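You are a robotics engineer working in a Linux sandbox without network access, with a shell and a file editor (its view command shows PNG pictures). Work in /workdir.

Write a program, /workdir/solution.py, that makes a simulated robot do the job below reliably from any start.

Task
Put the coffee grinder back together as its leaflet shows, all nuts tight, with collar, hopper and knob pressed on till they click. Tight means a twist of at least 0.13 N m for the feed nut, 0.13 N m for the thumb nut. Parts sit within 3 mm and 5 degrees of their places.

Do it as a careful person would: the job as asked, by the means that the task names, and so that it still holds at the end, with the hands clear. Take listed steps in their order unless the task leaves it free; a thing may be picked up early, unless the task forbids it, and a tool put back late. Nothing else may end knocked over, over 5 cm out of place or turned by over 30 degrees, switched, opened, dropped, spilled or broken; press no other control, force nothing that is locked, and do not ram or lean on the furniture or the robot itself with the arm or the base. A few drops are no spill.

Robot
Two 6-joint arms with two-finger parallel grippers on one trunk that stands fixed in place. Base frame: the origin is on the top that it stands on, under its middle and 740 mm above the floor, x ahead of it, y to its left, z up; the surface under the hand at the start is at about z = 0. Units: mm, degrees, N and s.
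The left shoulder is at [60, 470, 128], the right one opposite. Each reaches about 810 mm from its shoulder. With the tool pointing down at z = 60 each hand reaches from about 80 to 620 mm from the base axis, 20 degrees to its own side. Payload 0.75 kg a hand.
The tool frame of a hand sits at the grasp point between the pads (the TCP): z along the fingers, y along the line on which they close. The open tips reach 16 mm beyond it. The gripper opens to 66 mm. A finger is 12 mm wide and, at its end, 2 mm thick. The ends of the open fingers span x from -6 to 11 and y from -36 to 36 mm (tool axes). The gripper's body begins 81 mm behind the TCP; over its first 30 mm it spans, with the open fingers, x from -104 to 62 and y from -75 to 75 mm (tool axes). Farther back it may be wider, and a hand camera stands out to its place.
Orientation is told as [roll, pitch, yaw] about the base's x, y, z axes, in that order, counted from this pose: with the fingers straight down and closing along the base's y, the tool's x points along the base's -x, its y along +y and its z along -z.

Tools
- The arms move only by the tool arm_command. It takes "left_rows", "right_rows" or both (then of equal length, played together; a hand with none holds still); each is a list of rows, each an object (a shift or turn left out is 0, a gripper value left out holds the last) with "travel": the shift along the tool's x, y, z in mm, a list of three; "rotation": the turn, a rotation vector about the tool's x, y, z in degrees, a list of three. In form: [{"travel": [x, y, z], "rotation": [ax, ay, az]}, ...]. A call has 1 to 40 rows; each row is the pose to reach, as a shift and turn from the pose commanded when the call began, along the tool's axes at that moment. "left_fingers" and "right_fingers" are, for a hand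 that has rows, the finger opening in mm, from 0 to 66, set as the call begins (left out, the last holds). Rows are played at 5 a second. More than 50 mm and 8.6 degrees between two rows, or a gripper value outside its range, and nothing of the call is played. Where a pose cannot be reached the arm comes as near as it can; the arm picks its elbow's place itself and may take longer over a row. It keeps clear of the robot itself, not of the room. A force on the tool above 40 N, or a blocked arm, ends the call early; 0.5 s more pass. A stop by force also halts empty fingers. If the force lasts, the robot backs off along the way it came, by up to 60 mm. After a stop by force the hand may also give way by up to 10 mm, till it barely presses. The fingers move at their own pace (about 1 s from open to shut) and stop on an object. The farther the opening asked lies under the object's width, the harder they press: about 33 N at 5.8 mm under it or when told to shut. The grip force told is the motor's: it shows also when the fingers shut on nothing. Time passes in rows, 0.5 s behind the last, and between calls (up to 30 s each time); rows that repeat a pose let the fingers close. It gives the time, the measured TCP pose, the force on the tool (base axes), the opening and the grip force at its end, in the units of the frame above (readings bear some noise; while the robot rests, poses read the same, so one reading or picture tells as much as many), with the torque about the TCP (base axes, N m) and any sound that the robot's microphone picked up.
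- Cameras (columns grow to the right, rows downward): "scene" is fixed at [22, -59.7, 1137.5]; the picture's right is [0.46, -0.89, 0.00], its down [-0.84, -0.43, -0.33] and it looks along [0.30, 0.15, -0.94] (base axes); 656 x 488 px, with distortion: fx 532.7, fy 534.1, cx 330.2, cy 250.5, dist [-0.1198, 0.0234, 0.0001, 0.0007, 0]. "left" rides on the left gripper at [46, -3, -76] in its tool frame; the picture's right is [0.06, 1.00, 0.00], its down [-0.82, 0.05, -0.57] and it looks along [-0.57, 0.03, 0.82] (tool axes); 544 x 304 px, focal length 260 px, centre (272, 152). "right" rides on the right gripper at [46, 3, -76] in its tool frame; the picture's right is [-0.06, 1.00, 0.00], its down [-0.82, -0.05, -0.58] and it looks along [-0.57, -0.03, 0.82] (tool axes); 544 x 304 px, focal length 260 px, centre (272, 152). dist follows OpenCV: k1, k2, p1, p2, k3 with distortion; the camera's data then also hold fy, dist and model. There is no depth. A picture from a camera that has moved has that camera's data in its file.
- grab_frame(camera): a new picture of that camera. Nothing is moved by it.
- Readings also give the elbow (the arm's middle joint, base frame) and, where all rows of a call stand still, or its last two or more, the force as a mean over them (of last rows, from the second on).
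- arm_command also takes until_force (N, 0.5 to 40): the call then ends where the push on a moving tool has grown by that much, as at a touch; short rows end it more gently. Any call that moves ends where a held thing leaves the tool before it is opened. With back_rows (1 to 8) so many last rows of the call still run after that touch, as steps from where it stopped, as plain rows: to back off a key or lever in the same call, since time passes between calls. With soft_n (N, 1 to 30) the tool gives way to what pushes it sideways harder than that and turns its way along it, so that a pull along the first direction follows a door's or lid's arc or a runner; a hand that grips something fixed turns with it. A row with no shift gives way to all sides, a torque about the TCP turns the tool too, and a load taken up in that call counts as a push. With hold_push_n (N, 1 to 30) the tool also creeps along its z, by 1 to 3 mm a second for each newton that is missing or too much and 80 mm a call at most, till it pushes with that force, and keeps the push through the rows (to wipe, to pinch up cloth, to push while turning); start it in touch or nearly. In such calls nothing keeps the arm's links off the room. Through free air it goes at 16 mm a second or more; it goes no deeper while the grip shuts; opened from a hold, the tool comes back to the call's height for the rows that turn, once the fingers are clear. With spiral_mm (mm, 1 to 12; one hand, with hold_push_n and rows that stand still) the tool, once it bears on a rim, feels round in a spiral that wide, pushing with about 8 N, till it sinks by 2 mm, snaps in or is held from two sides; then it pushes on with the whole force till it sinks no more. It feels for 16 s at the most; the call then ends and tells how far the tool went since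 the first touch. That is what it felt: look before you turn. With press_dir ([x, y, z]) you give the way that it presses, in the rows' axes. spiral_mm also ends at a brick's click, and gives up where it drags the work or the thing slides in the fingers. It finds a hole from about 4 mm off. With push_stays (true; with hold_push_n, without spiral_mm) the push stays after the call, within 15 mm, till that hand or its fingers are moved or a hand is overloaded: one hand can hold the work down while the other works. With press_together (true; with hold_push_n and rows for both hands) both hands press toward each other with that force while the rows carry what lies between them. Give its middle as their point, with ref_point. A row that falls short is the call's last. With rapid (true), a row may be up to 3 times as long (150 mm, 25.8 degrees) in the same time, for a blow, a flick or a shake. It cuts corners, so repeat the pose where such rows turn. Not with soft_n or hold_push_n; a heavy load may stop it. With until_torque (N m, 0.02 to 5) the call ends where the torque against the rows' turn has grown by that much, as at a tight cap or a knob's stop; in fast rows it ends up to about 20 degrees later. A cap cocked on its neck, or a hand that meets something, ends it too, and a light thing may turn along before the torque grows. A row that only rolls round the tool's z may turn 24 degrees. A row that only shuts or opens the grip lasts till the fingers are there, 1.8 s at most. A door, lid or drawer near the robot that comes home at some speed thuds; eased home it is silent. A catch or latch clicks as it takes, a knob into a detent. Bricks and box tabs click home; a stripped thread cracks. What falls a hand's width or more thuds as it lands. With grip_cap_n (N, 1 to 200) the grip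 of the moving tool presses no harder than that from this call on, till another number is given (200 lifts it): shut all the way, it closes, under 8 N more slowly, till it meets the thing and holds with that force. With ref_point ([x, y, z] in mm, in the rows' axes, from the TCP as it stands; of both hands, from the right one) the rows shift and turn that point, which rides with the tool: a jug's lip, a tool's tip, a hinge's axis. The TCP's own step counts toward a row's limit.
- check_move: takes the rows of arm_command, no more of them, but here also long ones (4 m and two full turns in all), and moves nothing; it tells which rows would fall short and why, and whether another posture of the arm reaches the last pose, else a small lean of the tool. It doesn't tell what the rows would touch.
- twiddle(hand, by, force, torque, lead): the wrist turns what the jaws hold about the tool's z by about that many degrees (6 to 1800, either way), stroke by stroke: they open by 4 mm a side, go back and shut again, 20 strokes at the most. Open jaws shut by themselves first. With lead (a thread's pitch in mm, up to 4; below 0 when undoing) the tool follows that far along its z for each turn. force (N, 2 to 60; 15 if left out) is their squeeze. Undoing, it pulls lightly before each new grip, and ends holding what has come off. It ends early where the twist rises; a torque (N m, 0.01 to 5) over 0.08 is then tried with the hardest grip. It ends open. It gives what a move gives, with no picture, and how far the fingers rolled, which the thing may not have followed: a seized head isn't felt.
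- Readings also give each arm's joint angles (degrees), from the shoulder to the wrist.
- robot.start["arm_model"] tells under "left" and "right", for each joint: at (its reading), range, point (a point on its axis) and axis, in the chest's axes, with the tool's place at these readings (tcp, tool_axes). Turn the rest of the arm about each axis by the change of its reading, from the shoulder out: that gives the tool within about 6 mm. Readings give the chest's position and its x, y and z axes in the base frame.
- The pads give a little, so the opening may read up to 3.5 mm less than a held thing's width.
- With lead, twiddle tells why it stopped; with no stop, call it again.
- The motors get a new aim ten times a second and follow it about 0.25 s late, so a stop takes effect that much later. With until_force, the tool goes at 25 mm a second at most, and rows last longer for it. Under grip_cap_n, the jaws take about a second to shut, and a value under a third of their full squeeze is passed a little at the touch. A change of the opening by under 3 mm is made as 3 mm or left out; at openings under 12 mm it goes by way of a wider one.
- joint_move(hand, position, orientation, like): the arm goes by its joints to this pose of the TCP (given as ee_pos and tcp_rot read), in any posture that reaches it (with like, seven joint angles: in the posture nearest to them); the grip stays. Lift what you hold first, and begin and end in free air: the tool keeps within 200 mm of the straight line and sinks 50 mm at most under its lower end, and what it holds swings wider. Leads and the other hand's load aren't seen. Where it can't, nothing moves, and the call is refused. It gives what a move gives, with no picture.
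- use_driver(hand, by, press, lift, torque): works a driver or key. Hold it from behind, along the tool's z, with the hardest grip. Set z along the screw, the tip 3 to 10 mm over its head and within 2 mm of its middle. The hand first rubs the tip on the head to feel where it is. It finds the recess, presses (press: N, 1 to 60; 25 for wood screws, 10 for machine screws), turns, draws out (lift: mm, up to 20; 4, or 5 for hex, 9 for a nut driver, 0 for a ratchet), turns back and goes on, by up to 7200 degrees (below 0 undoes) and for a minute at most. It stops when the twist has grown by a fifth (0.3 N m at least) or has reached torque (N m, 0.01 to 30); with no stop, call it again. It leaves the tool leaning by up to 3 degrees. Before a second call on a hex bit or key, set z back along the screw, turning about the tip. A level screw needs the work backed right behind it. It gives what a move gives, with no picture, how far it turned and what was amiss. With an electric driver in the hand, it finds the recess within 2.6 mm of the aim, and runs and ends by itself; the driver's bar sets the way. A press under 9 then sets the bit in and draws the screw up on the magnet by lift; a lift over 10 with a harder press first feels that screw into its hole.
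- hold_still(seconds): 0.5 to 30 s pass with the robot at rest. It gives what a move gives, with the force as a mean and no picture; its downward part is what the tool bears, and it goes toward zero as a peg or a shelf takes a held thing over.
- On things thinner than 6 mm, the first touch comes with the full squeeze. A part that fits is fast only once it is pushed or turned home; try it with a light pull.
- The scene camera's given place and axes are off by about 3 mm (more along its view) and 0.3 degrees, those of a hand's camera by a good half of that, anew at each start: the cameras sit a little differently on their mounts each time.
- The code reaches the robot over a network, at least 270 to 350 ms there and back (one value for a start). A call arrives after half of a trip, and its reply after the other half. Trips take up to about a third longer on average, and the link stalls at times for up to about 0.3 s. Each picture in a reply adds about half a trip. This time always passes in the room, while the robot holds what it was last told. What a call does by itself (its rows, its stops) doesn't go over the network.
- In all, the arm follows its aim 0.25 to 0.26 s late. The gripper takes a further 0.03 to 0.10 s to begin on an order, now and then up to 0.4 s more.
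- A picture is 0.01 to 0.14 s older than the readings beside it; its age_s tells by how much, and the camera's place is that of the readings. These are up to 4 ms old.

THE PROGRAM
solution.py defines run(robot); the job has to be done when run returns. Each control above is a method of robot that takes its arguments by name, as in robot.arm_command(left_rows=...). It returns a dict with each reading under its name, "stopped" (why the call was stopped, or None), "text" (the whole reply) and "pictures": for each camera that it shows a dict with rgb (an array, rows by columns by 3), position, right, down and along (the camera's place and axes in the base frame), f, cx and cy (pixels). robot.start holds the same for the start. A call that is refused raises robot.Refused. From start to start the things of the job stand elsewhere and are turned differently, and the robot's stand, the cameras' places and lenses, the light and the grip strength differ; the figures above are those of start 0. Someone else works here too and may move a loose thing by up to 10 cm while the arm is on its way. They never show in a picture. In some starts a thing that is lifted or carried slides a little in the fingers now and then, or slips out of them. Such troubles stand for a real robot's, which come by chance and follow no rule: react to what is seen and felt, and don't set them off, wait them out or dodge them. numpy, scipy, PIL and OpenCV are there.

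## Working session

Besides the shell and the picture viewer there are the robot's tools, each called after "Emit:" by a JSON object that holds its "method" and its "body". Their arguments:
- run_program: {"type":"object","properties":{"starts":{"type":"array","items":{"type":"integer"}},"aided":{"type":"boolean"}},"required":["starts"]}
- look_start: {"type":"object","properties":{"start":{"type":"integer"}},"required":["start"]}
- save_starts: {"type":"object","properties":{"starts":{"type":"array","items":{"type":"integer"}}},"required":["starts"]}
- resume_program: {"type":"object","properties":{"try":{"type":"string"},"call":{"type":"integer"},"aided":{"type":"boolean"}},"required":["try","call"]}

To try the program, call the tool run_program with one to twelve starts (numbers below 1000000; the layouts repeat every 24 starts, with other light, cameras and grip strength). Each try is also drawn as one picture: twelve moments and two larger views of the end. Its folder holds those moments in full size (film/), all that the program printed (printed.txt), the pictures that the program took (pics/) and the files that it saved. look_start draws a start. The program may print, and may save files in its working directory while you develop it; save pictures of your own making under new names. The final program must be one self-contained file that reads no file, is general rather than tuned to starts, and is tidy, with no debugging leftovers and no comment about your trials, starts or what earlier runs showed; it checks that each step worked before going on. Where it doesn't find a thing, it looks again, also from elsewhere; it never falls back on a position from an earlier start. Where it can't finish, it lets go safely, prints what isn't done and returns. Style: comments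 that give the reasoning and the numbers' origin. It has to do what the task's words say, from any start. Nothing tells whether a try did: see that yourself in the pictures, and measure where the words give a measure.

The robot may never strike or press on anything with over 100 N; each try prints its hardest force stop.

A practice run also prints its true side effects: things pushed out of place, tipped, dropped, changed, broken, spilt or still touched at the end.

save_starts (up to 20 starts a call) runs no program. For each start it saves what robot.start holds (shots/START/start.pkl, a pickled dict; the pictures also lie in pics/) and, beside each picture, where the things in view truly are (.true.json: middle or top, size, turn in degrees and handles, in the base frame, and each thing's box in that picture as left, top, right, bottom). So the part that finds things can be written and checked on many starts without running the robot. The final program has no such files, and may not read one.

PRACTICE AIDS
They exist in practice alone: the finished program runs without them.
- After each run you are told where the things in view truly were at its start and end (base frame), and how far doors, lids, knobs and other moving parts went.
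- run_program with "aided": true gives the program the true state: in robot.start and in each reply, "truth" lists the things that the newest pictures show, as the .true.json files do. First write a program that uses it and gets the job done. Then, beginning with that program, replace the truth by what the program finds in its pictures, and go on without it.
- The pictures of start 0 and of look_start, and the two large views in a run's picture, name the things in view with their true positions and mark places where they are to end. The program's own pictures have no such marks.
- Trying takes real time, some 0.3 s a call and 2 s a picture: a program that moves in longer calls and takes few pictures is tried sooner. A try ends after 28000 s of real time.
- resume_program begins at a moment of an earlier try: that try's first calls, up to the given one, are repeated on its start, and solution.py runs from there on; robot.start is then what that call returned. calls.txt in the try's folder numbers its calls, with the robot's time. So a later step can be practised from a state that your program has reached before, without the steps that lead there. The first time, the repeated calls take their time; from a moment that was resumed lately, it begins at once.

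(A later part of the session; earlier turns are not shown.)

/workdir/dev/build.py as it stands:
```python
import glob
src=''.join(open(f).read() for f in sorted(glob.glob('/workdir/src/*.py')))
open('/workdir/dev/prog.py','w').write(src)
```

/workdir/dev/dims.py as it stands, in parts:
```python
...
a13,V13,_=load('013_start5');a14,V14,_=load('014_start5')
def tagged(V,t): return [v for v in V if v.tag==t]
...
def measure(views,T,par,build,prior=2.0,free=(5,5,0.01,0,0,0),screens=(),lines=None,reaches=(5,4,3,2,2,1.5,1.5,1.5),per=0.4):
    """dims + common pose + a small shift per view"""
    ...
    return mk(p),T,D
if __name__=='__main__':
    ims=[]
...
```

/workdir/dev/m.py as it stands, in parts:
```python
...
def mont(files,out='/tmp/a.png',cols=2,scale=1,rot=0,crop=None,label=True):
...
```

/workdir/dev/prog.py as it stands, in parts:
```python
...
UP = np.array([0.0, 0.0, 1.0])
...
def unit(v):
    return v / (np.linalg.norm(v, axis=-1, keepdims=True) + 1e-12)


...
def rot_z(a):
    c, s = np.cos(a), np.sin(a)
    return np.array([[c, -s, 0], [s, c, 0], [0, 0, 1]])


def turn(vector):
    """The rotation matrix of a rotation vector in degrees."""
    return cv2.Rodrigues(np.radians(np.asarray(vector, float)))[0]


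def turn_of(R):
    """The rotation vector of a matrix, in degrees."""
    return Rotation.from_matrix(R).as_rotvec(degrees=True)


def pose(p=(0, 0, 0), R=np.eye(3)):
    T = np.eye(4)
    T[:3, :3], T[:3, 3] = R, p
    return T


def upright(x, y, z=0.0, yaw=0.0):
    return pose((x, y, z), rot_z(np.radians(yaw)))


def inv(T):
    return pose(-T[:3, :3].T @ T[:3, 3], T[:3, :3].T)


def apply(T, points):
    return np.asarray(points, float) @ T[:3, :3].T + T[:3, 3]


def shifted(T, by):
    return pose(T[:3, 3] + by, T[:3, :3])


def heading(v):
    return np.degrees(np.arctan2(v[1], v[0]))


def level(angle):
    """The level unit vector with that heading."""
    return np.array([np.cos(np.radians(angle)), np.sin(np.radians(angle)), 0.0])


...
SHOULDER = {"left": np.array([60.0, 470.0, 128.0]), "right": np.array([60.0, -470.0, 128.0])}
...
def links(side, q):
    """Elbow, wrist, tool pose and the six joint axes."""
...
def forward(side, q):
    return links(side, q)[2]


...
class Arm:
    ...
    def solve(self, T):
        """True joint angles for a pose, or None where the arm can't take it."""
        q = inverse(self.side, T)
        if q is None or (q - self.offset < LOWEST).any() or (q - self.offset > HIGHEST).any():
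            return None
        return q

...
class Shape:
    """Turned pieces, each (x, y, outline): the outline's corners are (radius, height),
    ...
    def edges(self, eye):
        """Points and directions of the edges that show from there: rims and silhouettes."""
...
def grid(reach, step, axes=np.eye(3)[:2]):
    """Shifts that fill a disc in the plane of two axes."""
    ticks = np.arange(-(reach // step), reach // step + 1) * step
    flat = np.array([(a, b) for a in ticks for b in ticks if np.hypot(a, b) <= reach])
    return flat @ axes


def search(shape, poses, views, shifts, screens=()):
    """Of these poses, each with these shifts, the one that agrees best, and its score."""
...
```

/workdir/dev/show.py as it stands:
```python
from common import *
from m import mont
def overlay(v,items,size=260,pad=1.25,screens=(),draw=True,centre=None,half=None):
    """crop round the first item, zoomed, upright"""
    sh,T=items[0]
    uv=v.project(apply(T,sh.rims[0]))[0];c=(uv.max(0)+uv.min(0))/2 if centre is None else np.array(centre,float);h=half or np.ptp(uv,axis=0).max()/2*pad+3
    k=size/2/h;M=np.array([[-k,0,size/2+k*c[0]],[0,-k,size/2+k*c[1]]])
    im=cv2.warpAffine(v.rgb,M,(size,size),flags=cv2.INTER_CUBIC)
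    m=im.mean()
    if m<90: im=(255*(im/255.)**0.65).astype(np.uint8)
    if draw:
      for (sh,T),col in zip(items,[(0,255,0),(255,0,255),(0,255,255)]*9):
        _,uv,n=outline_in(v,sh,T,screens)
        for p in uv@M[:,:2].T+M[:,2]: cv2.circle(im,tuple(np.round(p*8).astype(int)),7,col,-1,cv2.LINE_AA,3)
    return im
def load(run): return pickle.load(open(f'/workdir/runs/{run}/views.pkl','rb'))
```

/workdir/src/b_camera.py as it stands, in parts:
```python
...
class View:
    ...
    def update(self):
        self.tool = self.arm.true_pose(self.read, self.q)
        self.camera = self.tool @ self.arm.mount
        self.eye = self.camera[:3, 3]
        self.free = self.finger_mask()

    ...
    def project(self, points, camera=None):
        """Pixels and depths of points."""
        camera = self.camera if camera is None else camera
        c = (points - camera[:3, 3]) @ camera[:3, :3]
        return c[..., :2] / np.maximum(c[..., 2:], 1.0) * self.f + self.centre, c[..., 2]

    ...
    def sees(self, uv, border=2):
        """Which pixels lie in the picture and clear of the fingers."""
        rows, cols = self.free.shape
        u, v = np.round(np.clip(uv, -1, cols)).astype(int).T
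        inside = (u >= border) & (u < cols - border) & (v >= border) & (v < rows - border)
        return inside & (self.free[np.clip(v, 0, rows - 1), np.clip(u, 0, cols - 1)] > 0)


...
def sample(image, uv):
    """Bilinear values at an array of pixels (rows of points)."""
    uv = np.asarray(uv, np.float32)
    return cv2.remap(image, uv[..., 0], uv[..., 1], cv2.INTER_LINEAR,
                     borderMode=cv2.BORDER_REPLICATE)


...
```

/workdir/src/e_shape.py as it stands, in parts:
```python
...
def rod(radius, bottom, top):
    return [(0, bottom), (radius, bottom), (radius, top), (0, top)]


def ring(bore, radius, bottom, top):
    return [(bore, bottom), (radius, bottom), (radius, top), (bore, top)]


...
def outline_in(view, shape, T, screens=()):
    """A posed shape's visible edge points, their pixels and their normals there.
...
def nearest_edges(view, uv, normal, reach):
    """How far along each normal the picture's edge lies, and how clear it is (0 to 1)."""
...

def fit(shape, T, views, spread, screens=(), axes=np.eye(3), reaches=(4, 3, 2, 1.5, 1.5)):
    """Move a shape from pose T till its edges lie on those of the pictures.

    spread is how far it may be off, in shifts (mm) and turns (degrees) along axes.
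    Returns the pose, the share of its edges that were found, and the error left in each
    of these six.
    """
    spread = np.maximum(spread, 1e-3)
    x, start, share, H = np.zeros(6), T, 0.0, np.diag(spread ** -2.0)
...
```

View /tmp/b.png

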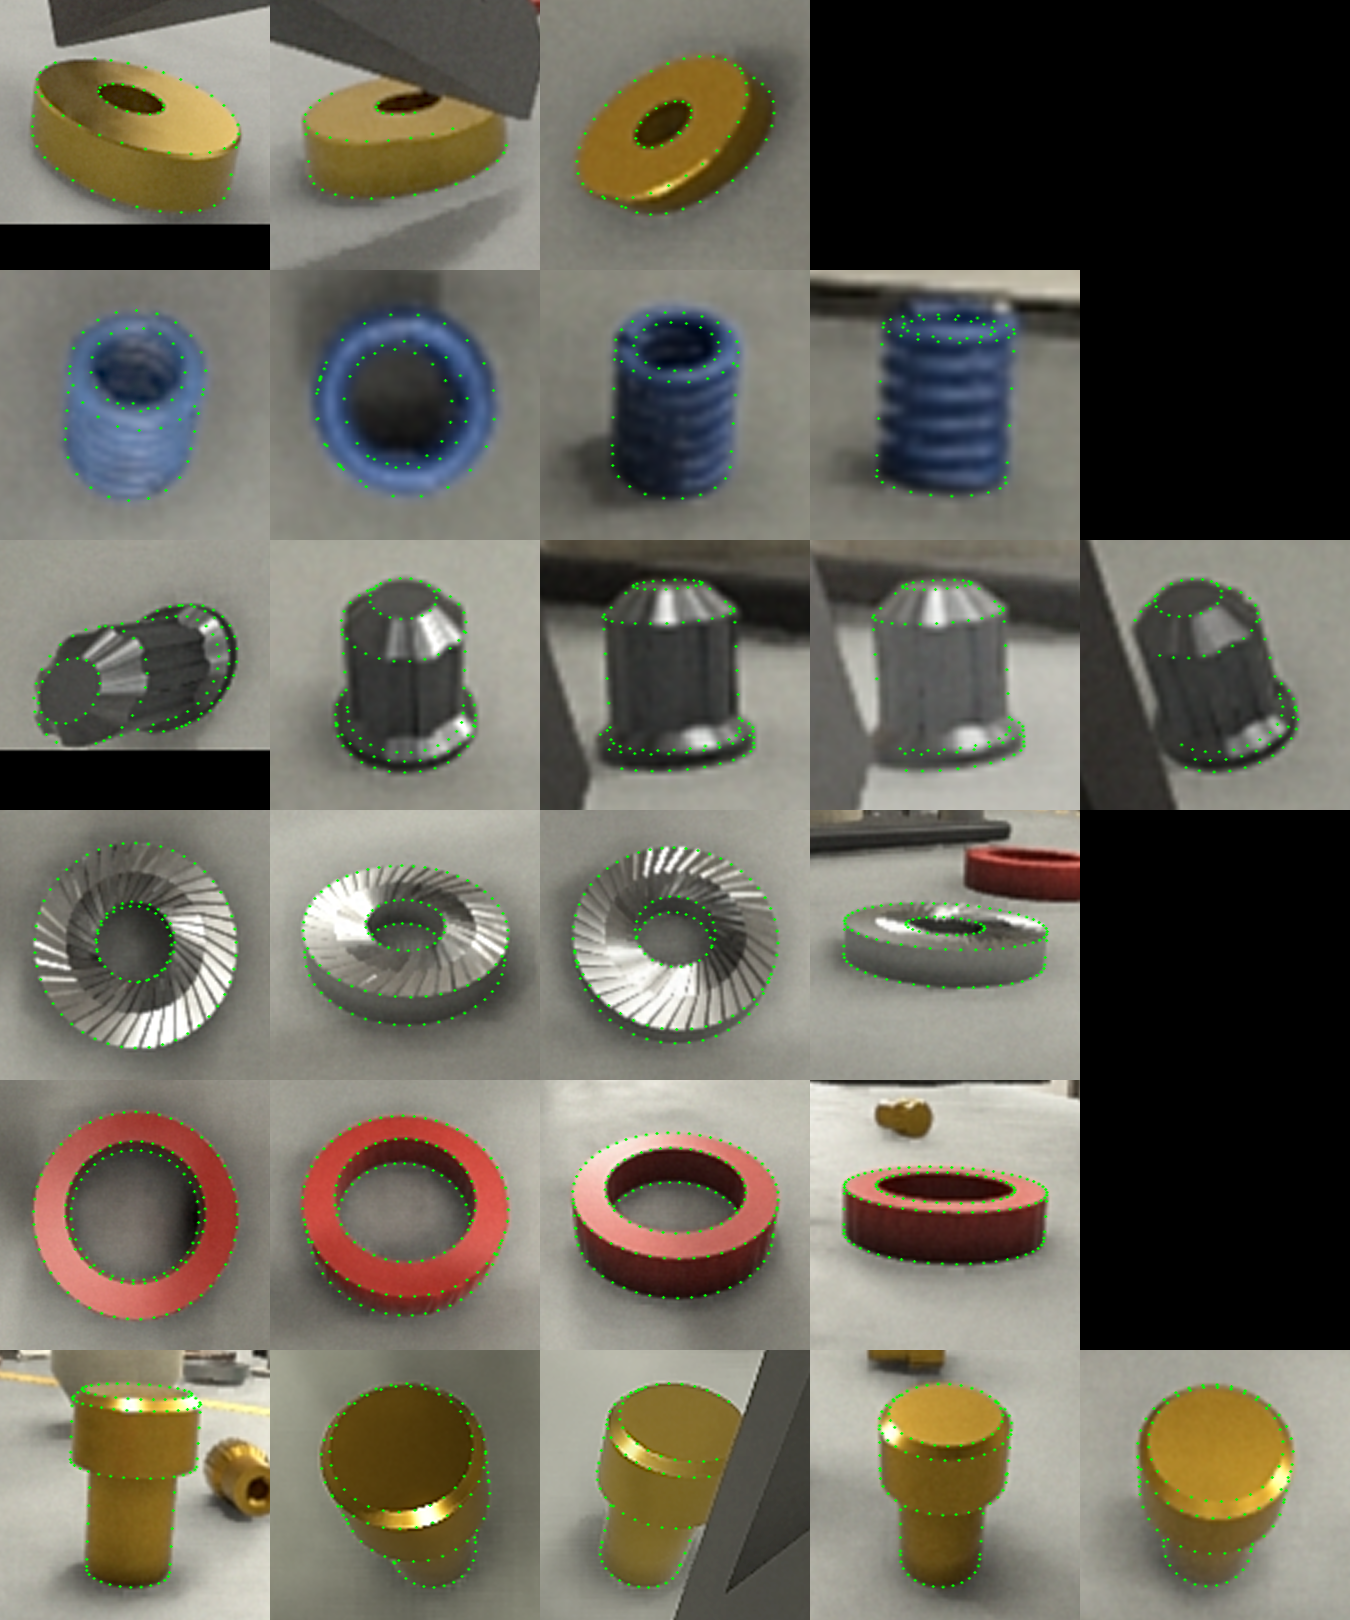

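View /tmp/a.png

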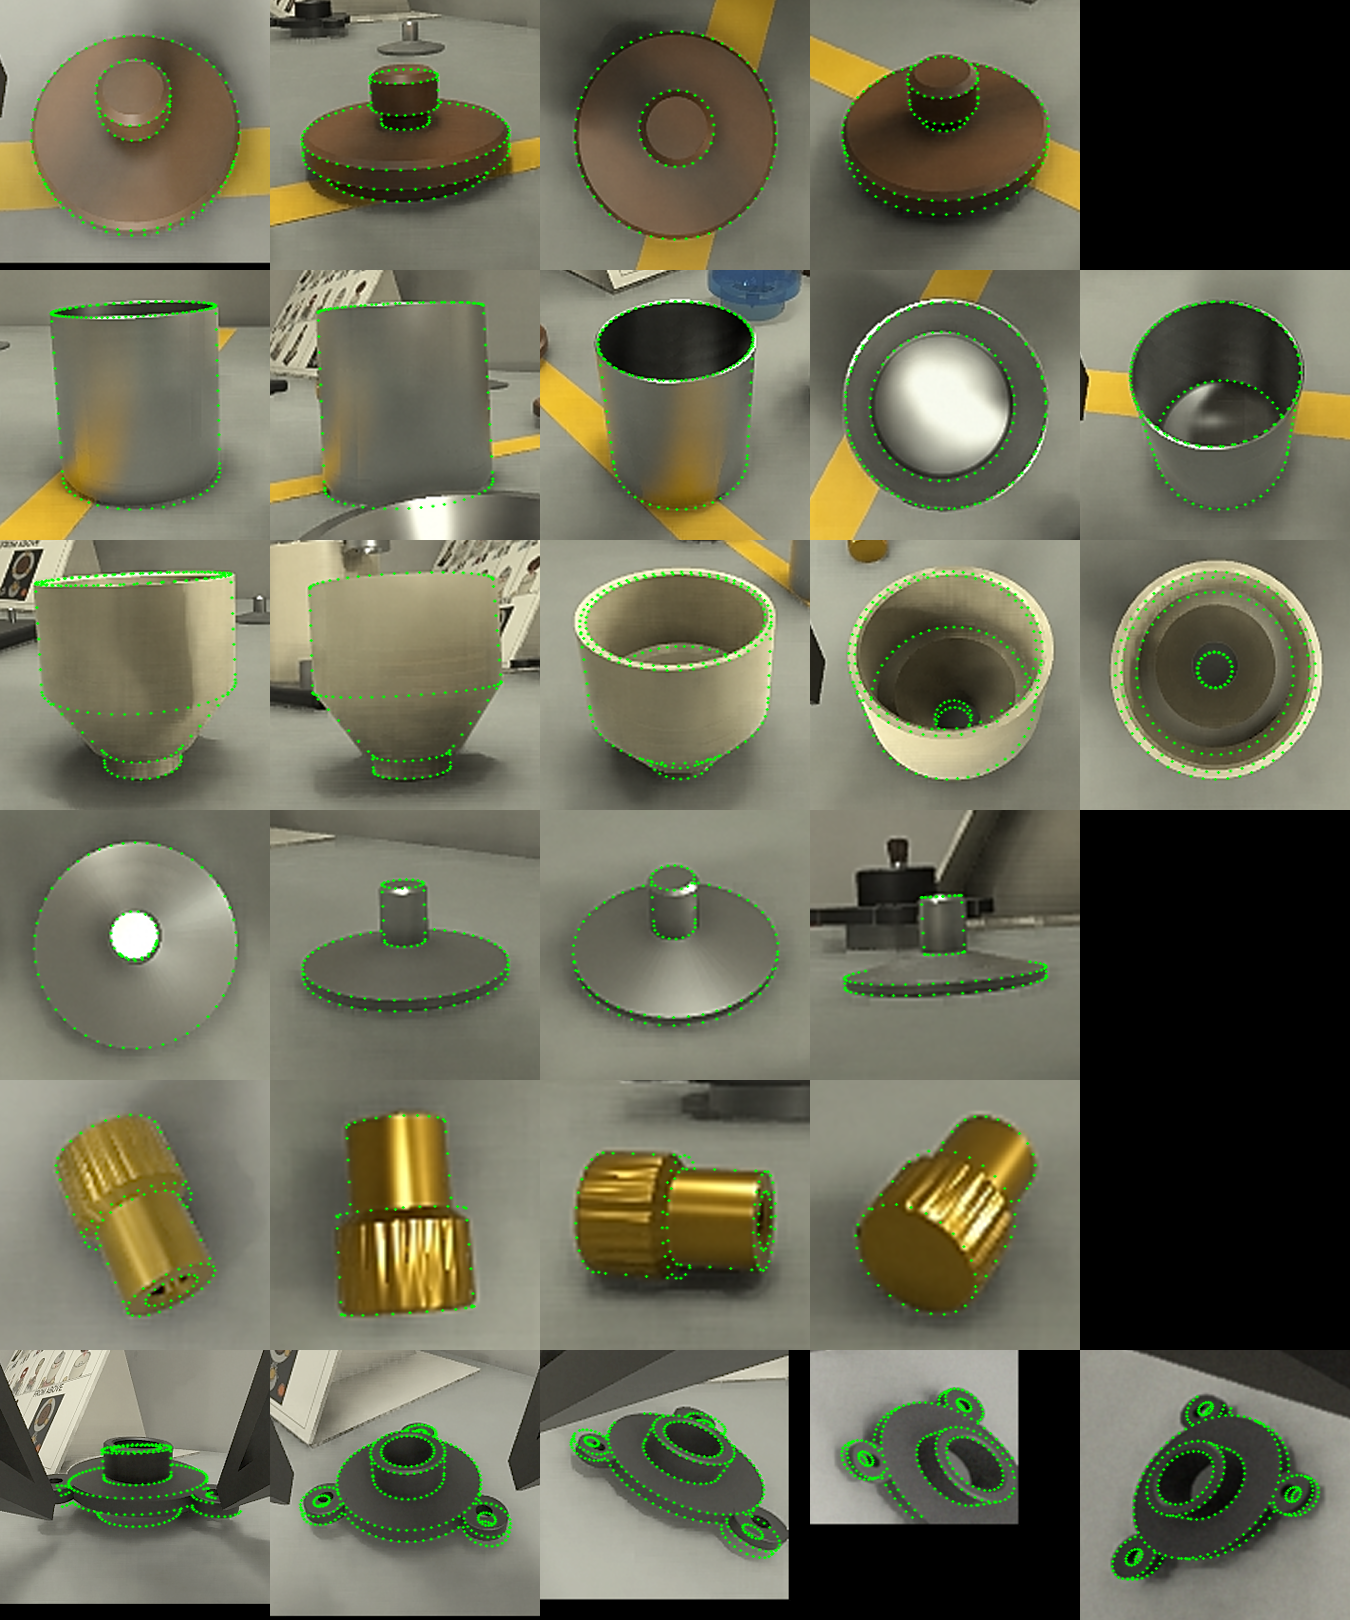

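```bash
cd /workdir/dev; cat > dims2.py <<'E'
from dims import *
B=tagged(V14,'base')
def plate(b,f,w,z): 
    c=[(-b,-w,z),(f,-w,z),(f,w,z),(-b,w,z)];return list(zip(c,c[1:]+c[:1]))
par=dict(r=52,z0=12,z1=127,R=53,z2=145,c=28,fl=125,sr=3,st=156,e=43.8,ur=3,ut=175,b=60,f=124,w=78)
def build(r,z0,z1,R,z2,c,fl,sr,st,e,ur,ut,b,f,w):
    return [(0,0,[(0,z0),(r,z0),(r,z1),(R,z1),(R,z2),(c,z2),(c,fl),(sr,fl),(sr,st),(0,st)])]+[(*(e*level(k))[:2],rod(ur,z2,ut)) for k in(60,180,300)]
lines=lambda *p:plate(p[-3],p[-2],p[-1],p[1])
if __name__=='__main__':
  sh=Shape(*build(**par),lines=lines(*par.values()))
  T,s=search(sh,[upright(332,142,1,a) for a in(-74,-73,-72,-71)],B,grid(8,1));print(T[:3,3],s)
  sh,T,D=measure(B,T,par,build,prior=4,free=(5,5,.3,0,0,3),lines=lines,reaches=(8,6,5,4,3,2,2,1.5,1.5));print(heading(T[:3,0]))
  pickle.dump((T,D),open('/tmp/T.pkl','wb'))
  ims=[]
  X,Y=np.meshgrid(np.arange(-70,135,.4),np.arange(-90,90,.4),indexing='ij')
  for z,ids in((12,(6,15,17)),(122,(0,6,17))):
   for i in ids:
    v=B[i];uv=v.project(apply(T,np.stack([X,Y,X*0+z],-1)))[0];im=sample(v.rgb,uv);im=(255*(im/255.)**.7).astype(np.uint8)
    for g in range(-60,130,20):
        k=int((g+70)/.4);im[k,::5]=(0,255,0);cv2.putText(im,str(g),(0,k),0,.4,(255,255,0))
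    for g in range(-80,90,20):
        k=int((g+90)/.4);im[::5,k]=(0,255,0);cv2.putText(im,str(g),(k,300),0,.4,(255,255,0))
    ims.append(im[230:])
  mont(ims,cols=3)
  mont([overlay(B[i],[(sh,shifted(T,D[i]))],size=450,centre=B[i].project(apply(T,[0,0,145]))[0],half=95) for i in(2,5,10,15,17,20)],out='/tmp/b.png',cols=3)
E
python dims2.py
```

```text
[332. 143.   1.] 0.46645543838256665
r=51.7 z0=15.1 z1=125.6 R=51.8 z2=144.1 c=28.7 fl=124.3 sr=1.9 st=156.0 e=41.9 ur=2.6 ut=176.1 b=56.7 f=124.4 w=76.5 | at [332. 143.] [ 0.01  0.47 -0.88] D [0.48 0.8  0.54]
-72.6205287754157
```

View /tmp/a.png

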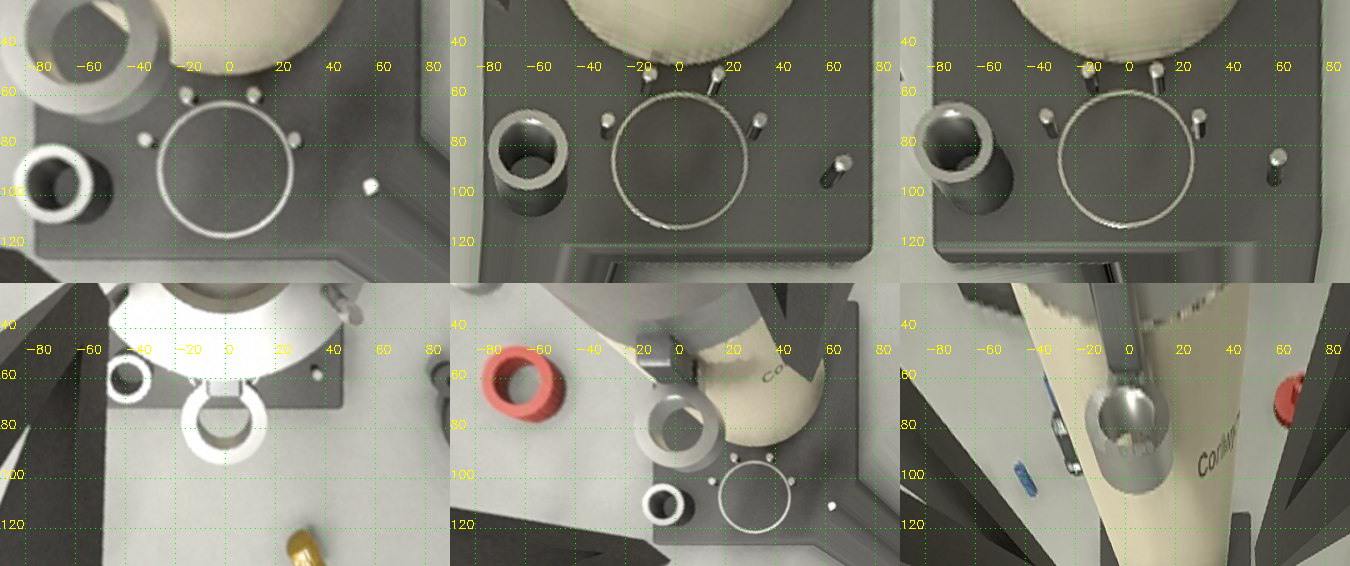

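View /tmp/b.png

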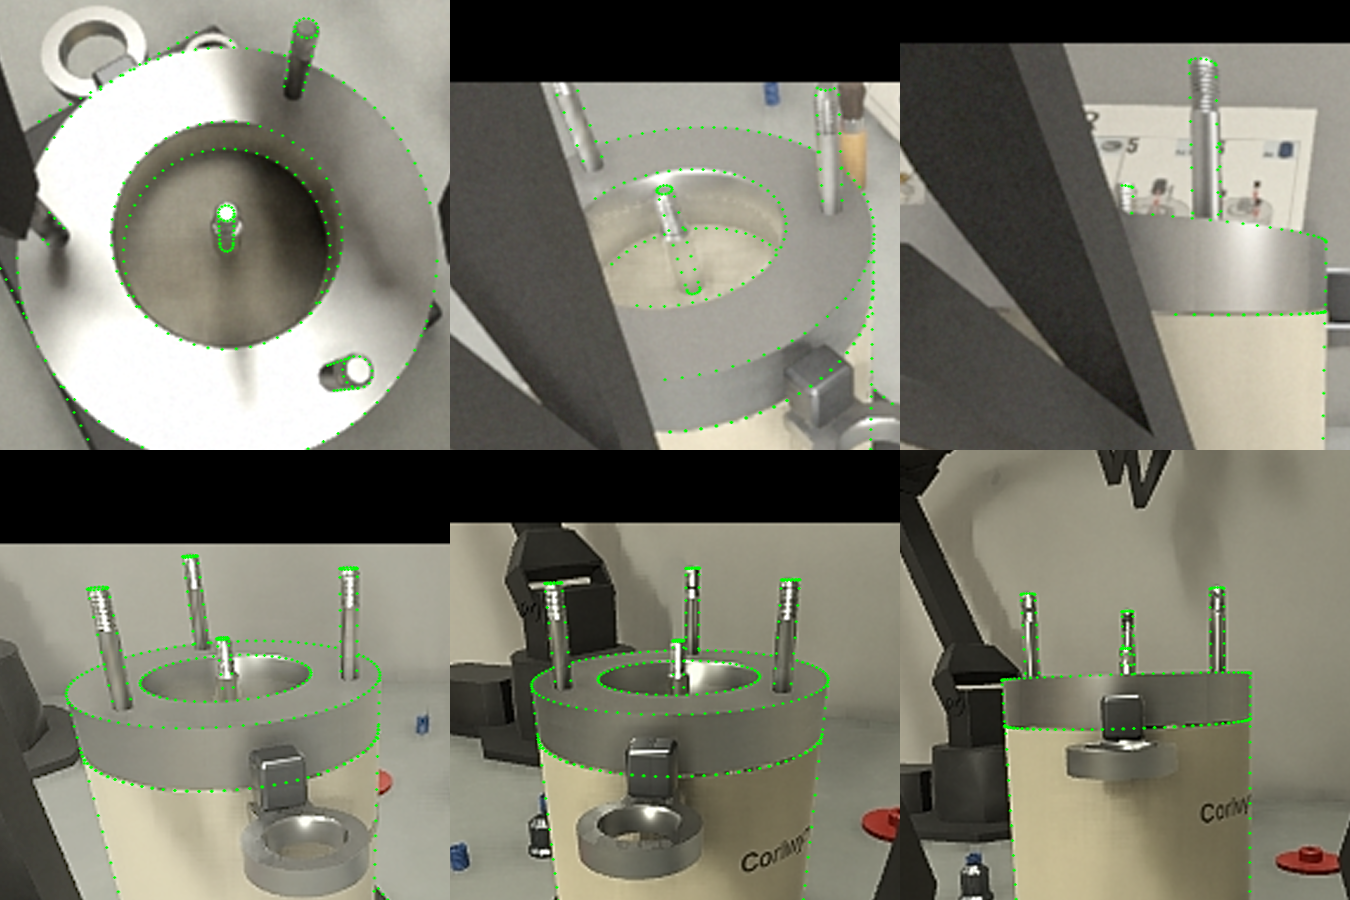

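```bash
cd /workdir; python - <<'E'
p='/workdir/src/e_shape.py';s=open(p).read()
old=s[s.index("def fit(shape"):]
new='''def edge_rows(view, shape, T, reach, screens=()):
    """Per edge point: the pixels that it moves across its edge for each shift (mm) and
    turn (degrees) of the shape, how far off the picture's edge lies, and how clear it is."""
    points, uv, normal = outline_in(view, shape, T, screens)
    if not len(uv):
        return np.zeros((0, 8))
    pull = np.column_stack([((view.project(points + 0.1 * axis)[0] - uv) * normal).sum(1) / 0.1
                            for axis in np.eye(3)])
    return np.column_stack([pull, np.radians(np.cross(points - T[:3, 3], pull)),
                            *nearest_edges(view, uv, normal, reach)])


def normal_equations(J, miss, clear, reach, spread, x=0.0):
    """Least squares over edge points that plays down strays; x is the way gone so far.

    Neighbouring points err alike, so each counts as if it were a whole pixel unsure.
    """
    step = np.zeros(J.shape[1])
    for _ in range(4):
        weight = clear / (1 + ((miss - J @ step) / (0.4 * reach)) ** 2)
        H, g = J.T @ (J * weight[:, None]), J.T @ (weight * miss)
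        step = np.linalg.solve(H + np.diag(spread ** -2.0), g - x / spread ** 2)
    return H, g, step


def fit(shape, T, views, spread, screens=(), axes=np.eye(3), reaches=(4, 3, 2, 1.5, 1.5)):
    """Move a shape from pose T till its edges lie on those of the pictures.

    spread is how far it may be off, in shifts (mm) and turns (degrees) along axes.
    Returns the pose, the share of its edges that were found, and the error left in each
    of these six.
    """
    spread = np.maximum(spread, 1e-3)
    x, start = np.zeros(6), T
    for reach in reaches:
        rows = np.vstack([edge_rows(view, shape, T, reach, screens) for view in views])
        J, miss, clear = np.hstack([rows[:, :3] @ axes, rows[:, 3:6] @ axes]), *rows[:, 6:].T
        H, _, step = normal_equations(J, miss, clear, reach, spread, x)
        x += step
        T = pose(start[:3, 3] + axes @ x[:3], turn(axes @ x[3:]) @ start[:3, :3])
    share = (clear * (np.abs(miss - J @ step) < 0.9)).sum() / (len(miss) + 5)
    return T, share, np.sqrt(np.diag(np.linalg.inv(H + np.diag(spread ** -2.0))))
'''
open(p,'w').write(s.replace(old,new))
E
python dev/build.py; cd dev; cat > dims3.py <<'E'
from dims import *
import dims2
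from dims2 import plate,B
bpar=dict(r=51.8,z0=14,z1=126,z2=144,c=28.7,fl=124,sr=3.5,sm=146,s2=2.4,st=156,e=42,ur=2.8,ut=175,b=58,f=123,w=77,cx=88,cr=26.6,kx=94,ky=60,kr=15.5,kb=10,kt=32,px=94,py=60,pr=3,pt=26,bx=78,br=17,bb=10.5,b0=114,b1=122,g1x=59,g1y=14,g2x=76,g2y=30,gt=22)
def bbuild(r,z0,z1,z2,c,fl,sr,sm,s2,st,e,ur,ut,b,f,w,cx,cr,kx,ky,kr,kb,kt,px,py,pr,pt,bx,br,bb,b0,b1,g1x,g1y,g2x,g2y,gt):
    return [(0,0,[(0,z0),(r,z0),(r,z1),(r,z2),(c,z2),(c,fl),(sr,fl),(sr,sm),(s2,sm),(s2,st),(0,st)])]+[(*(e*level(k))[:2],rod(ur,z2,ut)) for k in(60,180,300)]+[
     (cx,0,[(cr-.8,z0),(cr+.8,z0),(cr,z0+.05)][:2]+[(cr+.8,z0+.02)]),(kx,-ky,ring(kb,kr,z0,kt)),(px,py,rod(pr,z0,pt)),(bx,0,ring(bb,br,b0,b1))]+[(x,s*y,rod(2,z0,gt)) for x,y in((g1x,g1y),(g2x,g2y)) for s in(-1,1)]
blines=lambda *p:plate(p[13],p[14],p[15],p[1])
S={'washer':[(0,0,ring(4.2,12.7,0,8))],'carrier':[(0,0,[(4.1,0),(26,0),(26,3.6),(8.1,3.6),(8.1,12.4),(4.1,12.4)])],'spring':[(0,0,ring(4,5.8,0,14.3))],
 'brush':[(0,0,[(0,0),(8.9,0),(8.9,37),(6.9,40),(6.9,48.5),(8.3,66),(0,66)])],'knob':[(0,0,[(0,0),(12.8,0),(12.8,16.7),(11.1,19),(0,19)])],
 'feed':[(0,0,[(0,0),(11.2,0),(11.2,2),(9.4,3.5),(9.4,20.7),(4.9,25),(0,25)])],'burr':[(0,0,[(9.4,0),(24,0),(24,8),(9.4,7.5)])],'collar':[(0,0,ring(18.3,26.7,0,12.6))],
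 'spout':[(0,0,[(0,0),(9.4,0),(9.4,25.6),(13.9,25.6),(13.9,39.5),(11.9,41.5),(0,41.5)])],'guard':[(0,0,[(0,0),(25.4,0),(25.4,2.5),(5.1,7.2),(5.1,21.7),(0,21.7)])],
 'lid':[(0,0,[(0,0),(24.7,0),(24.7,6),(30.4,6),(30.4,11),(7.2,13),(7.2,18),(10,18),(10,27),(8,29),(0,29)])]}
def things(run):
    V=V13 if run==13 else V14
    P=dict(carrier=(400,365),spring=(469,470),brush=(477,342),knob=(289.5,257),burr=(91,168),collar=(162,87),spout=(212,-32),guard=(583,-71),lid=(501,-269))
    out=[[k,Shape(*S[k]),upright(*p)] for k,p in P.items()]
    out.append(['base',Shape(*bbuild(**bpar),lines=blines(*bpar.values())),upright(332,143.5,0,-72.6)])
    return out,[v for v in V if v.tag!='gripper']
def grav(side,q):
    e,w,T,ax=links(side,q);s=SHOULDER[side];pts=[(s+e)/2,(e+w)/2,(w+T[:3,3])/2];m=[.8,.9,1.0]
    piv=[s,s,e,w,w];tau=[sum(mm*np.cross(p-piv[j],-UP)@ax[j] for p,mm in list(zip(pts,m))[(0,0,1,2,2)[j]:]) for j in range(1,5)]
    return np.array(tau)/np.array([700,400,100,100])
SP=np.r_[[1]*3,[3]*3,[.5]*3,[.2]*3,[3]*3,[.5]*2,[.5]*4,[1.5]*3,.3]
GROUPS=dict(base=slice(12,15),tilt=slice(15,17),flex=slice(17,21),links=slice(21,24),f=slice(24,25))
def cam(v,x,seat):
    side=v.arm.side;q=v.q+np.radians(x[:6]);q[1:5]+=np.radians(x[17:21])*grav(side,v.q)
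    e,w,T,_=links(side,q);s=SHOULDER[side];T=shifted(T,x[21]*unit(e-s)+x[22]*unit(w-e)+x[23]*T[:3,2])
    G=pose(s+x[12:15],turn([x[15],x[16],0]))@pose(-s)
    return G@T@inv(forward(side,v.q))@v.read@pose(seat[:3,3]+x[6:9],turn(x[9:12])@seat[:3,:3])
def stage2(TH,V,groups,iters=(4,3,2,1.5,1.5),verbose=True):
    arms=sorted({v.arm for v in V},key=lambda a:a.side);n=len(SP);sp=SP.copy()
    for k,s in GROUPS.items():
        if k not in groups: sp[s]=1e-3
    X=np.zeros((2,n));X[:,:6]=[np.degrees(a.offset) for a in arms];seats=[a.mount for a in arms];TH=[list(t) for t in TH]
    def setcams():
        for v in V: i=arms.index(v.arm);v.camera=cam(v,X[i],seats[i]);v.eye=v.camera[:3,3]
    setcams();base=TH[-1]
    for t in TH[:-1]:
        near=[v for v in V if np.linalg.norm(v.eye-t[2][:3,3])<450];t[2]=search(t[1],[t[2]],near,grid(5,1))[0]
    for reach in iters:
        N=2*n+3*len(TH);H=np.diag(np.r_[sp,sp,np.tile([50,50,5],len(TH))]**-2.);g=np.zeros(N);g[:2*n]=-X.ravel()/np.tile(sp,2)**2;res=[]
        for v in V:
            i=arms.index(v.arm);dC=[cam(v,X[i]+1e-3*e,seats[i])@inv(v.camera) for e in np.eye(n)];dw=np.array([turn_of(d[:3,:3]) for d in dC])/1e-3
            for k,(name,sh,T) in enumerate(TH):
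                if np.linalg.norm(v.eye-T[:3,3])>480 or not v.sees(v.project(apply(T,sh.rims[0]))[0]).any(): continue
                R=edge_rows(v,sh,T,reach,[] if name=='base' else [base[1:]])
                if len(R)<15 or R[:,7].mean()<.4: continue
                h,gg,st=normal_equations(R[:,:6],R[:,6],R[:,7],reach,np.array([1.5,1.5,1.5,.3,.3,.3]));h,gg=3*h,3*gg
                K=np.linalg.inv(np.eye(6)+h@np.diag([.3,.3,.3,.08,.08,.08])**2);h,gg=K@h,K@gg
                M=np.zeros((6,N));M[:3,i*n:i*n+n]=-np.array([(apply(d,T[:3,3])-T[:3,3])/1e-3 for d in dC]).T;M[3:,i*n:i*n+n]=-dw.T
                M[0,2*n+3*k]=M[1,2*n+3*k+1]=1;M[5,2*n+3*k+2]=name=='base'
                chi=gg@np.linalg.solve(h+np.eye(6)*1e-2,gg);w=1/(1+chi/12)
                H+=w*M.T@h@M;g+=w*M.T@gg;res.append((chi,np.linalg.norm(v.eye-T[:3,3]),np.linalg.norm(st[:3]),name=='base'))
        d=np.linalg.solve(H,g);X+=d[:2*n].reshape(2,n)
        for t,s in zip(TH,d[2*n:].reshape(-1,3)): t[2]=pose(t[2][:3,3]+[s[0],s[1],0],rot_z(np.radians(s[2]))@t[2][:3,:3])
        setcams()
    res=np.array(res);near=res[:,1]<260
    print(groups,len(res),'chi',np.median(res[:,0]).round(2),np.log1p(res[:,0]/12).mean().round(4),'near mm',np.median(res[near,2]).round(2),np.percentile(res[near,2],90).round(2))
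    if verbose: print(X[:,sp>.01])
    return TH
TRUE=dict(carrier=(395,370),spring=(463,476),brush=(472,348),burr=(89,171),collar=(160,91),spout=(211,-29),guard=(582,-66),lid=(502,-264))
if __name__=='__main__':
  TH,V=things(14)
  sh,T,D=measure(B,TH[-1][2],bpar,bbuild,prior=3,free=(5,5,.3,0,0,3),lines=blines,reaches=(5,4,3,2,2,1.5,1.5));TH[-1][1]=sh
  for g in ([],['base'],['flex'],['base','tilt'],['base','tilt','flex'],['base','tilt','flex','links']):
    R=stage2(TH,V,g);print(' '.join(str((t[2][:2,3]-TRUE[t[0]]).round(1)) for t in R if t[0] in TRUE))
E
time python dims3.py
```

```text
r=51.8 z0=12.9 z1=123.0 z2=141.6 c=28.6 fl=122.7 sr=3.8 sm=141.4 s2=1.8 st=153.4 e=41.8 ur=2.9 ut=172.0 b=56.3 f=124.1 w=75.9 cx=89.4 cr=26.0 kx=97.3 ky=57.6 kr=14.1 kb=10.0 kt=30.5 px=97.5 py=57.9 pr=2.6 pt=23.9 bx=77.7 br=16.9 bb=11.1 b0=111.2 b1=119.4 g1x=61.9 g1y=12.9 g2x=79.0 g2y=28.6 gt=20.2 | at [332.  143.5] [-0.06 -0.15  2.77] D [0.45 0.74 0.5 ]
[] 245 chi 6.18 0.5 near mm 0.73 1.33
[[ 0.38 -0.2  -0.08 -2.91 -1.24 -1.24 -0.73  0.36 -0.44  0.08  0.08 -0.02]
 [-0.43 -0.19  0.62 -0.67  0.35 -3.45  0.13 -0.02 -0.69  0.02  0.03 -0.01]]
[ 5.  -4.7] [ 6.9 -5. ] [ 5.  -5.9] [ 2.7 -2.7] [ 2.2 -3.1] [ 1.1 -2.7] [ 0.4 -6.5] [-2.5 -5.8]
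['base'] 246 chi 6.05 0.4727 near mm 0.72 1.2
[[ 0.3  -0.19 -0.15 -2.93 -1.23 -1.28 -0.79  0.24 -0.46  0.06  0.09 -0.01 -0.01  1.44 -0.09]
 [-0.32 -0.02  0.48 -0.66  0.25 -3.34 -0.06  0.25  0.07  0.07  0.04 -0.04  0.01 -1.44  1.32]]
[ 5.  -3.9] [ 7.3 -4.2] [ 5.  -5.2] [ 2.3 -1.8] [ 1.8 -2.4] [ 0.8 -2.3] [ 0.4 -6.3] [-1.7 -5.8]
['flex'] 244 chi 6.05 0.4727 near mm 0.65 1.19
[[ 0.38 -0.71 -0.25 -2.92 -1.42 -1.27 -0.79  0.18 -0.02  0.05  0.08 -0.    0.2   0.55  0.16 -0.07]
 [-0.36 -0.32  0.6  -0.67  0.35 -3.38  0.1   0.07 -0.13  0.04  0.01 -0.03  0.07  0.01  0.07  0.2 ]]
[ 4.3 -4.5] [ 6.2 -5. ] [ 4.2 -5.7] [ 2.4 -2.3] [ 1.9 -2.7] [ 0.8 -2.2] [-0.2 -5.8] [-2.6 -5.3]
['base', 'tilt'] 246 chi 2.96 0.3094 near mm 0.4 0.66
[[ 0.39 -0.35  0.03 -2.85 -1.29 -1.27 -0.31  0.05 -0.29  0.01 -0.01 -0.01  0.06  0.98 -0.09 -0.18  0.4 ]
 [-0.27 -0.04  0.46 -0.62  0.28 -3.33  0.26  0.1   0.4  -0.01 -0.05 -0.02 -0.06 -0.98  1.34 -0.17 -0.2 ]]
[ 3.9 -4. ] [ 5.3 -4.5] [ 4.1 -5.1] [ 1.9 -1.9] [ 1.6 -2.5] [ 0.8 -2.3] [ 0.5 -5.5] [-1.4 -5.2]
['base', 'tilt', 'flex'] 248 chi 3.02 0.301 near mm 0.4 0.67
[[ 0.4  -0.66  0.08 -2.85 -1.33 -1.28 -0.38 -0.03 -0.64  0.    0.    0.    0.07  0.74 -0.78 -0.17  0.39  0.15  0.12 -0.06 -0.03]
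 [-0.26 -0.04  0.43 -0.62  0.28 -3.32  0.28  0.09  0.5  -0.01 -0.05 -0.03 -0.07 -0.74  1.36 -0.15 -0.21  0.01  0.03  0.    0.07]]
[ 3.6 -4. ] [ 4.9 -4.5] [ 3.7 -5.1] [ 1.9 -1.8] [ 1.5 -2.3] [ 0.7 -2. ] [ 0.3 -5.2] [-1.5 -4.9]
['base', 'tilt', 'flex', 'links'] 249 chi 2.99 0.2663 near mm 0.35 0.55
[[ 0.39 -0.5   0.12 -2.86 -1.28 -1.29 -0.24 -0.02 -0.17  0.   -0.03  0.01  0.07 -0.49 -1.49 -0.03  0.49 -0.01 -0.14 -0.17 -0.06 -0.92 -1.77 -1.52]
 [-0.26 -0.01  0.47 -0.62  0.28 -3.33  0.36  0.1  -0.01 -0.01 -0.08 -0.03 -0.07  0.49  1.06 -0.23 -0.15 -0.04 -0.07 -0.05  0.02 -0.73 -1.21 -0.07]]
[ 2.7 -4.6] [ 4.  -5.3] [ 2.6 -5.7] [ 1.6 -2.1] [ 1.1 -2.5] [ 0.2 -2. ] [-0.9 -5.1] [-2.6 -4.3]
real	2m55.978s
user	2m53.996s
sys	0m1.775s
```

```bash
cd /workdir/dev; cat > dims4.py <<'E'
from dims3 import *
import dims
TH,V=things(14)
bpar.update(dict(r=51.8,z0=15,z1=125.8,z2=144.3,c=28.7,fl=125,sr=3.6,sm=144,s2=2.4,st=156,e=42,ur=2.9,ut=175,b=57,f=124.5,w=76.5,cx=89.4,cr=26,kx=97.3,ky=58,kr=14.5,kb=10,kt=33,px=97.5,py=58,pr=2.8,pt=26.5,bx=77.7,br=17,bb=11,b0=114,b1=122,g1x=62,g1y=13,g2x=79,g2y=28.6,gt=23))
TH[-1][1]=Shape(*bbuild(**bpar),lines=blines(*bpar.values()))
R=stage2(TH,V,['base','tilt','flex'])
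sh,T,D=measure(B,R[-1][2],bpar,bbuild,prior=2,free=(5,5,.001,0,0,3),lines=blines,reaches=(3,2,2,1.5,1.5,1.2),per=.25)
mont([overlay(B[i],[(sh,shifted(T,D[i]))],size=450,centre=B[i].project(apply(T,[80,0,20]))[0],half=95) for i in(6,17,20)],out='/tmp/b.png',cols=3)
P=dims.PARTS;ims=[]
P['lid']=(P['lid'][0],P['lid'][1],dict(p=25,a=6,r=30.4,h=11,c=28.5,ch=13,s=7,sh=14.5,g=18,k=10,kt=27,u=8,t=29),lambda p,a,r,h,c,ch,s,sh,g,k,kt,u,t:[(0,0,[(0,0),(p,0),(p,a),(r,a),(r,h),(c,ch),(s,sh),(s,g),(k,g),(k,kt),(u,t),(0,t)])])
P['cup']=(P['cup'][0],P['cup'][1],dict(f=25,c=2,r=27,h=55,b=25.6,fl=2,fr=24),lambda f,c,r,h,b,fl,fr:[(0,0,[(0,0),(f,0),(r,c),(r,h),(b,h),(b,fl+1.5),(fr,fl),(0,fl)])])
P['hopper']=(P['hopper'][0],P['hopper'][1],dict(n=12.2,a=7,g=28,r=30,h=60,b=26.5,l=31,li=21,o=7),lambda n,a,g,r,h,b,l,li,o:[(0,0,[(o,0),(n,0),(n,a),(r,g),(r,h),(b,h),(b,l),(li,l),(o,a+1)])])
P['nut']=(P['nut'][0],P['nut'][1],dict(b=3.3,s=7.4,h=13,c=15,r=9.8,t=27),lambda b,s,h,c,r,t:[(0,0,[(b,0),(s,0),(s,h),(r,c),(r,t),(0,t),(0,10),(b,10)])])
P['holder']=(P['holder'][0],upright(538,72),dict(u=23,a=12,r=35.7,g=18,n=17.8,h=20,t=34.5,b=12.8,e=42,er=9,eb=4,e0=12,e1=18),P['holder'][3])
for name in('lid','cup','hopper','holder','nut','feed','collar','burr','guard','spout'):
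    views,T,par,build=P[name];sh=Shape(*build(**par))
    views=[v for v in views if len(outline_in(v,sh,T)[0])>.6*len(sh.edges(apply(inv(T),v.eye))[0])]
    views=sorted(views,key=lambda v:np.linalg.norm(v.eye-T[:3,3]))[:9 if name=='holder' else 5]
    print(name,end=' ');sh,T,D=measure(views,shifted(T,-UP),par,build,prior=1.5,free=(5,5,.001,0,0,20 if name in('nut','holder') else 0),per=.25,reaches=(3,2,1.5,1.5,1.2,1.2))
    if name in('cup','hopper','holder'): ims+=[overlay(v,[(sh,shifted(T,d))],size=300) for v,d in zip(views[:5],D)]
mont(ims,cols=5)
E
time python dims4.py
```

```text
['base', 'tilt', 'flex'] 247 chi 2.83 0.2796 near mm 0.39 0.58
[[ 0.35 -0.05 -0.   -2.86 -1.27 -1.29 -0.45  0.03 -0.6   0.01  0.06  0.    0.03  1.67  1.04 -0.14  0.31 -0.14 -0.14  0.02  0.07]
 [-0.3  -0.18  0.52 -0.62  0.28 -3.32  0.1   0.17 -0.05  0.01  0.   -0.04 -0.03 -1.68  0.02 -0.05 -0.22  0.07 -0.03 -0.07 -0.02]]
r=52.1 z0=12.9 z1=124.1 z2=142.1 c=28.8 fl=123.1 sr=3.8 sm=142.0 s2=1.8 st=154.2 e=42.0 ur=2.9 ut=173.7 b=55.9 f=124.7 w=76.1 cx=90.0 cr=26.1 kx=98.0 ky=58.0 kr=14.1 kb=10.1 kt=30.7 px=98.0 py=58.1 pr=2.6 pt=23.8 bx=78.1 br=17.0 bb=11.2 b0=111.8 b1=120.0 g1x=62.2 g1y=13.0 g2x=79.6 g2y=28.8 gt=20.0 | at [331.97 144.1 ] [0.14 0.23 1.  ] D [0.16 0.16 0.18]
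lid p=25.1 a=5.7 r=30.4 h=10.7 c=28.9 ch=12.3 s=7.4 sh=15.8 g=17.8 k=10.0 kt=26.7 u=8.0 t=28.8 | at [ 502. -264.] [-1.09 -5.97  1.  ] D [0.16 0.15 0.12]
cup f=25.5 c=1.6 r=26.9 h=54.7 b=25.8 fl=2.3 fr=24.3 | at [ 381. -291.] [-1.63 -4.45  1.  ] D [0.16 0.09 0.1 ]
hopper n=12.4 a=6.5 g=27.2 r=30.0 h=59.5 b=26.7 l=29.9 li=20.8 o=9.0 | at [ 299. -159.] [-0.97 -4.27  1.  ] D [0.13 0.1  0.16]
holder u=23.0? a=11.6 r=35.9 g=18.6 n=17.9 h=18.9 t=33.7 b=12.8 e=41.9 er=10.2 eb=3.4 e0=12.3 e1=18.6 | at [538.  72.] [0.44 0.19 1.  ] D [0.36 0.2  0.27]
nut b=4.3 s=7.4 h=13.0 c=14.9 r=9.5 t=26.7 | at [461.49 -55.5 ] [ 0.92 -5.71  1.  ] D [0.12 0.07 0.13]
feed f=11.4 g=2.7 r=9.4 h=21.0 u=4.9 t=25.2 | at [186. 237.] [ 3.35 -2.65  1.  ] D [0.15 0.12 0.28]
collar b=18.4 r=26.7 h=12.5 | at [160.  91.] [ 1.75 -2.74  1.  ] D [0.11 0.14 0.05]
burr b=9.3 r=24.0 h=8.1 i=7.5 | at [ 89. 171.] [ 1.87 -1.77  1.  ] D [0.06 0.12 0.1 ]
guard r=25.5 h=2.6 k=5.1 g=7.2 t=21.7 | at [582. -66.] [ 0.88 -6.36  1.  ] D [0.15 0.12 0.12]
spout s=9.4 h=25.7 r=14.0 t=41.6 c=2.0 | at [211. -29.] [ 0.81 -2.77  1.  ] D [0.2  0.11 0.17]
real	2m1.060s
user	2m0.437s
sys	0m1.948s
```

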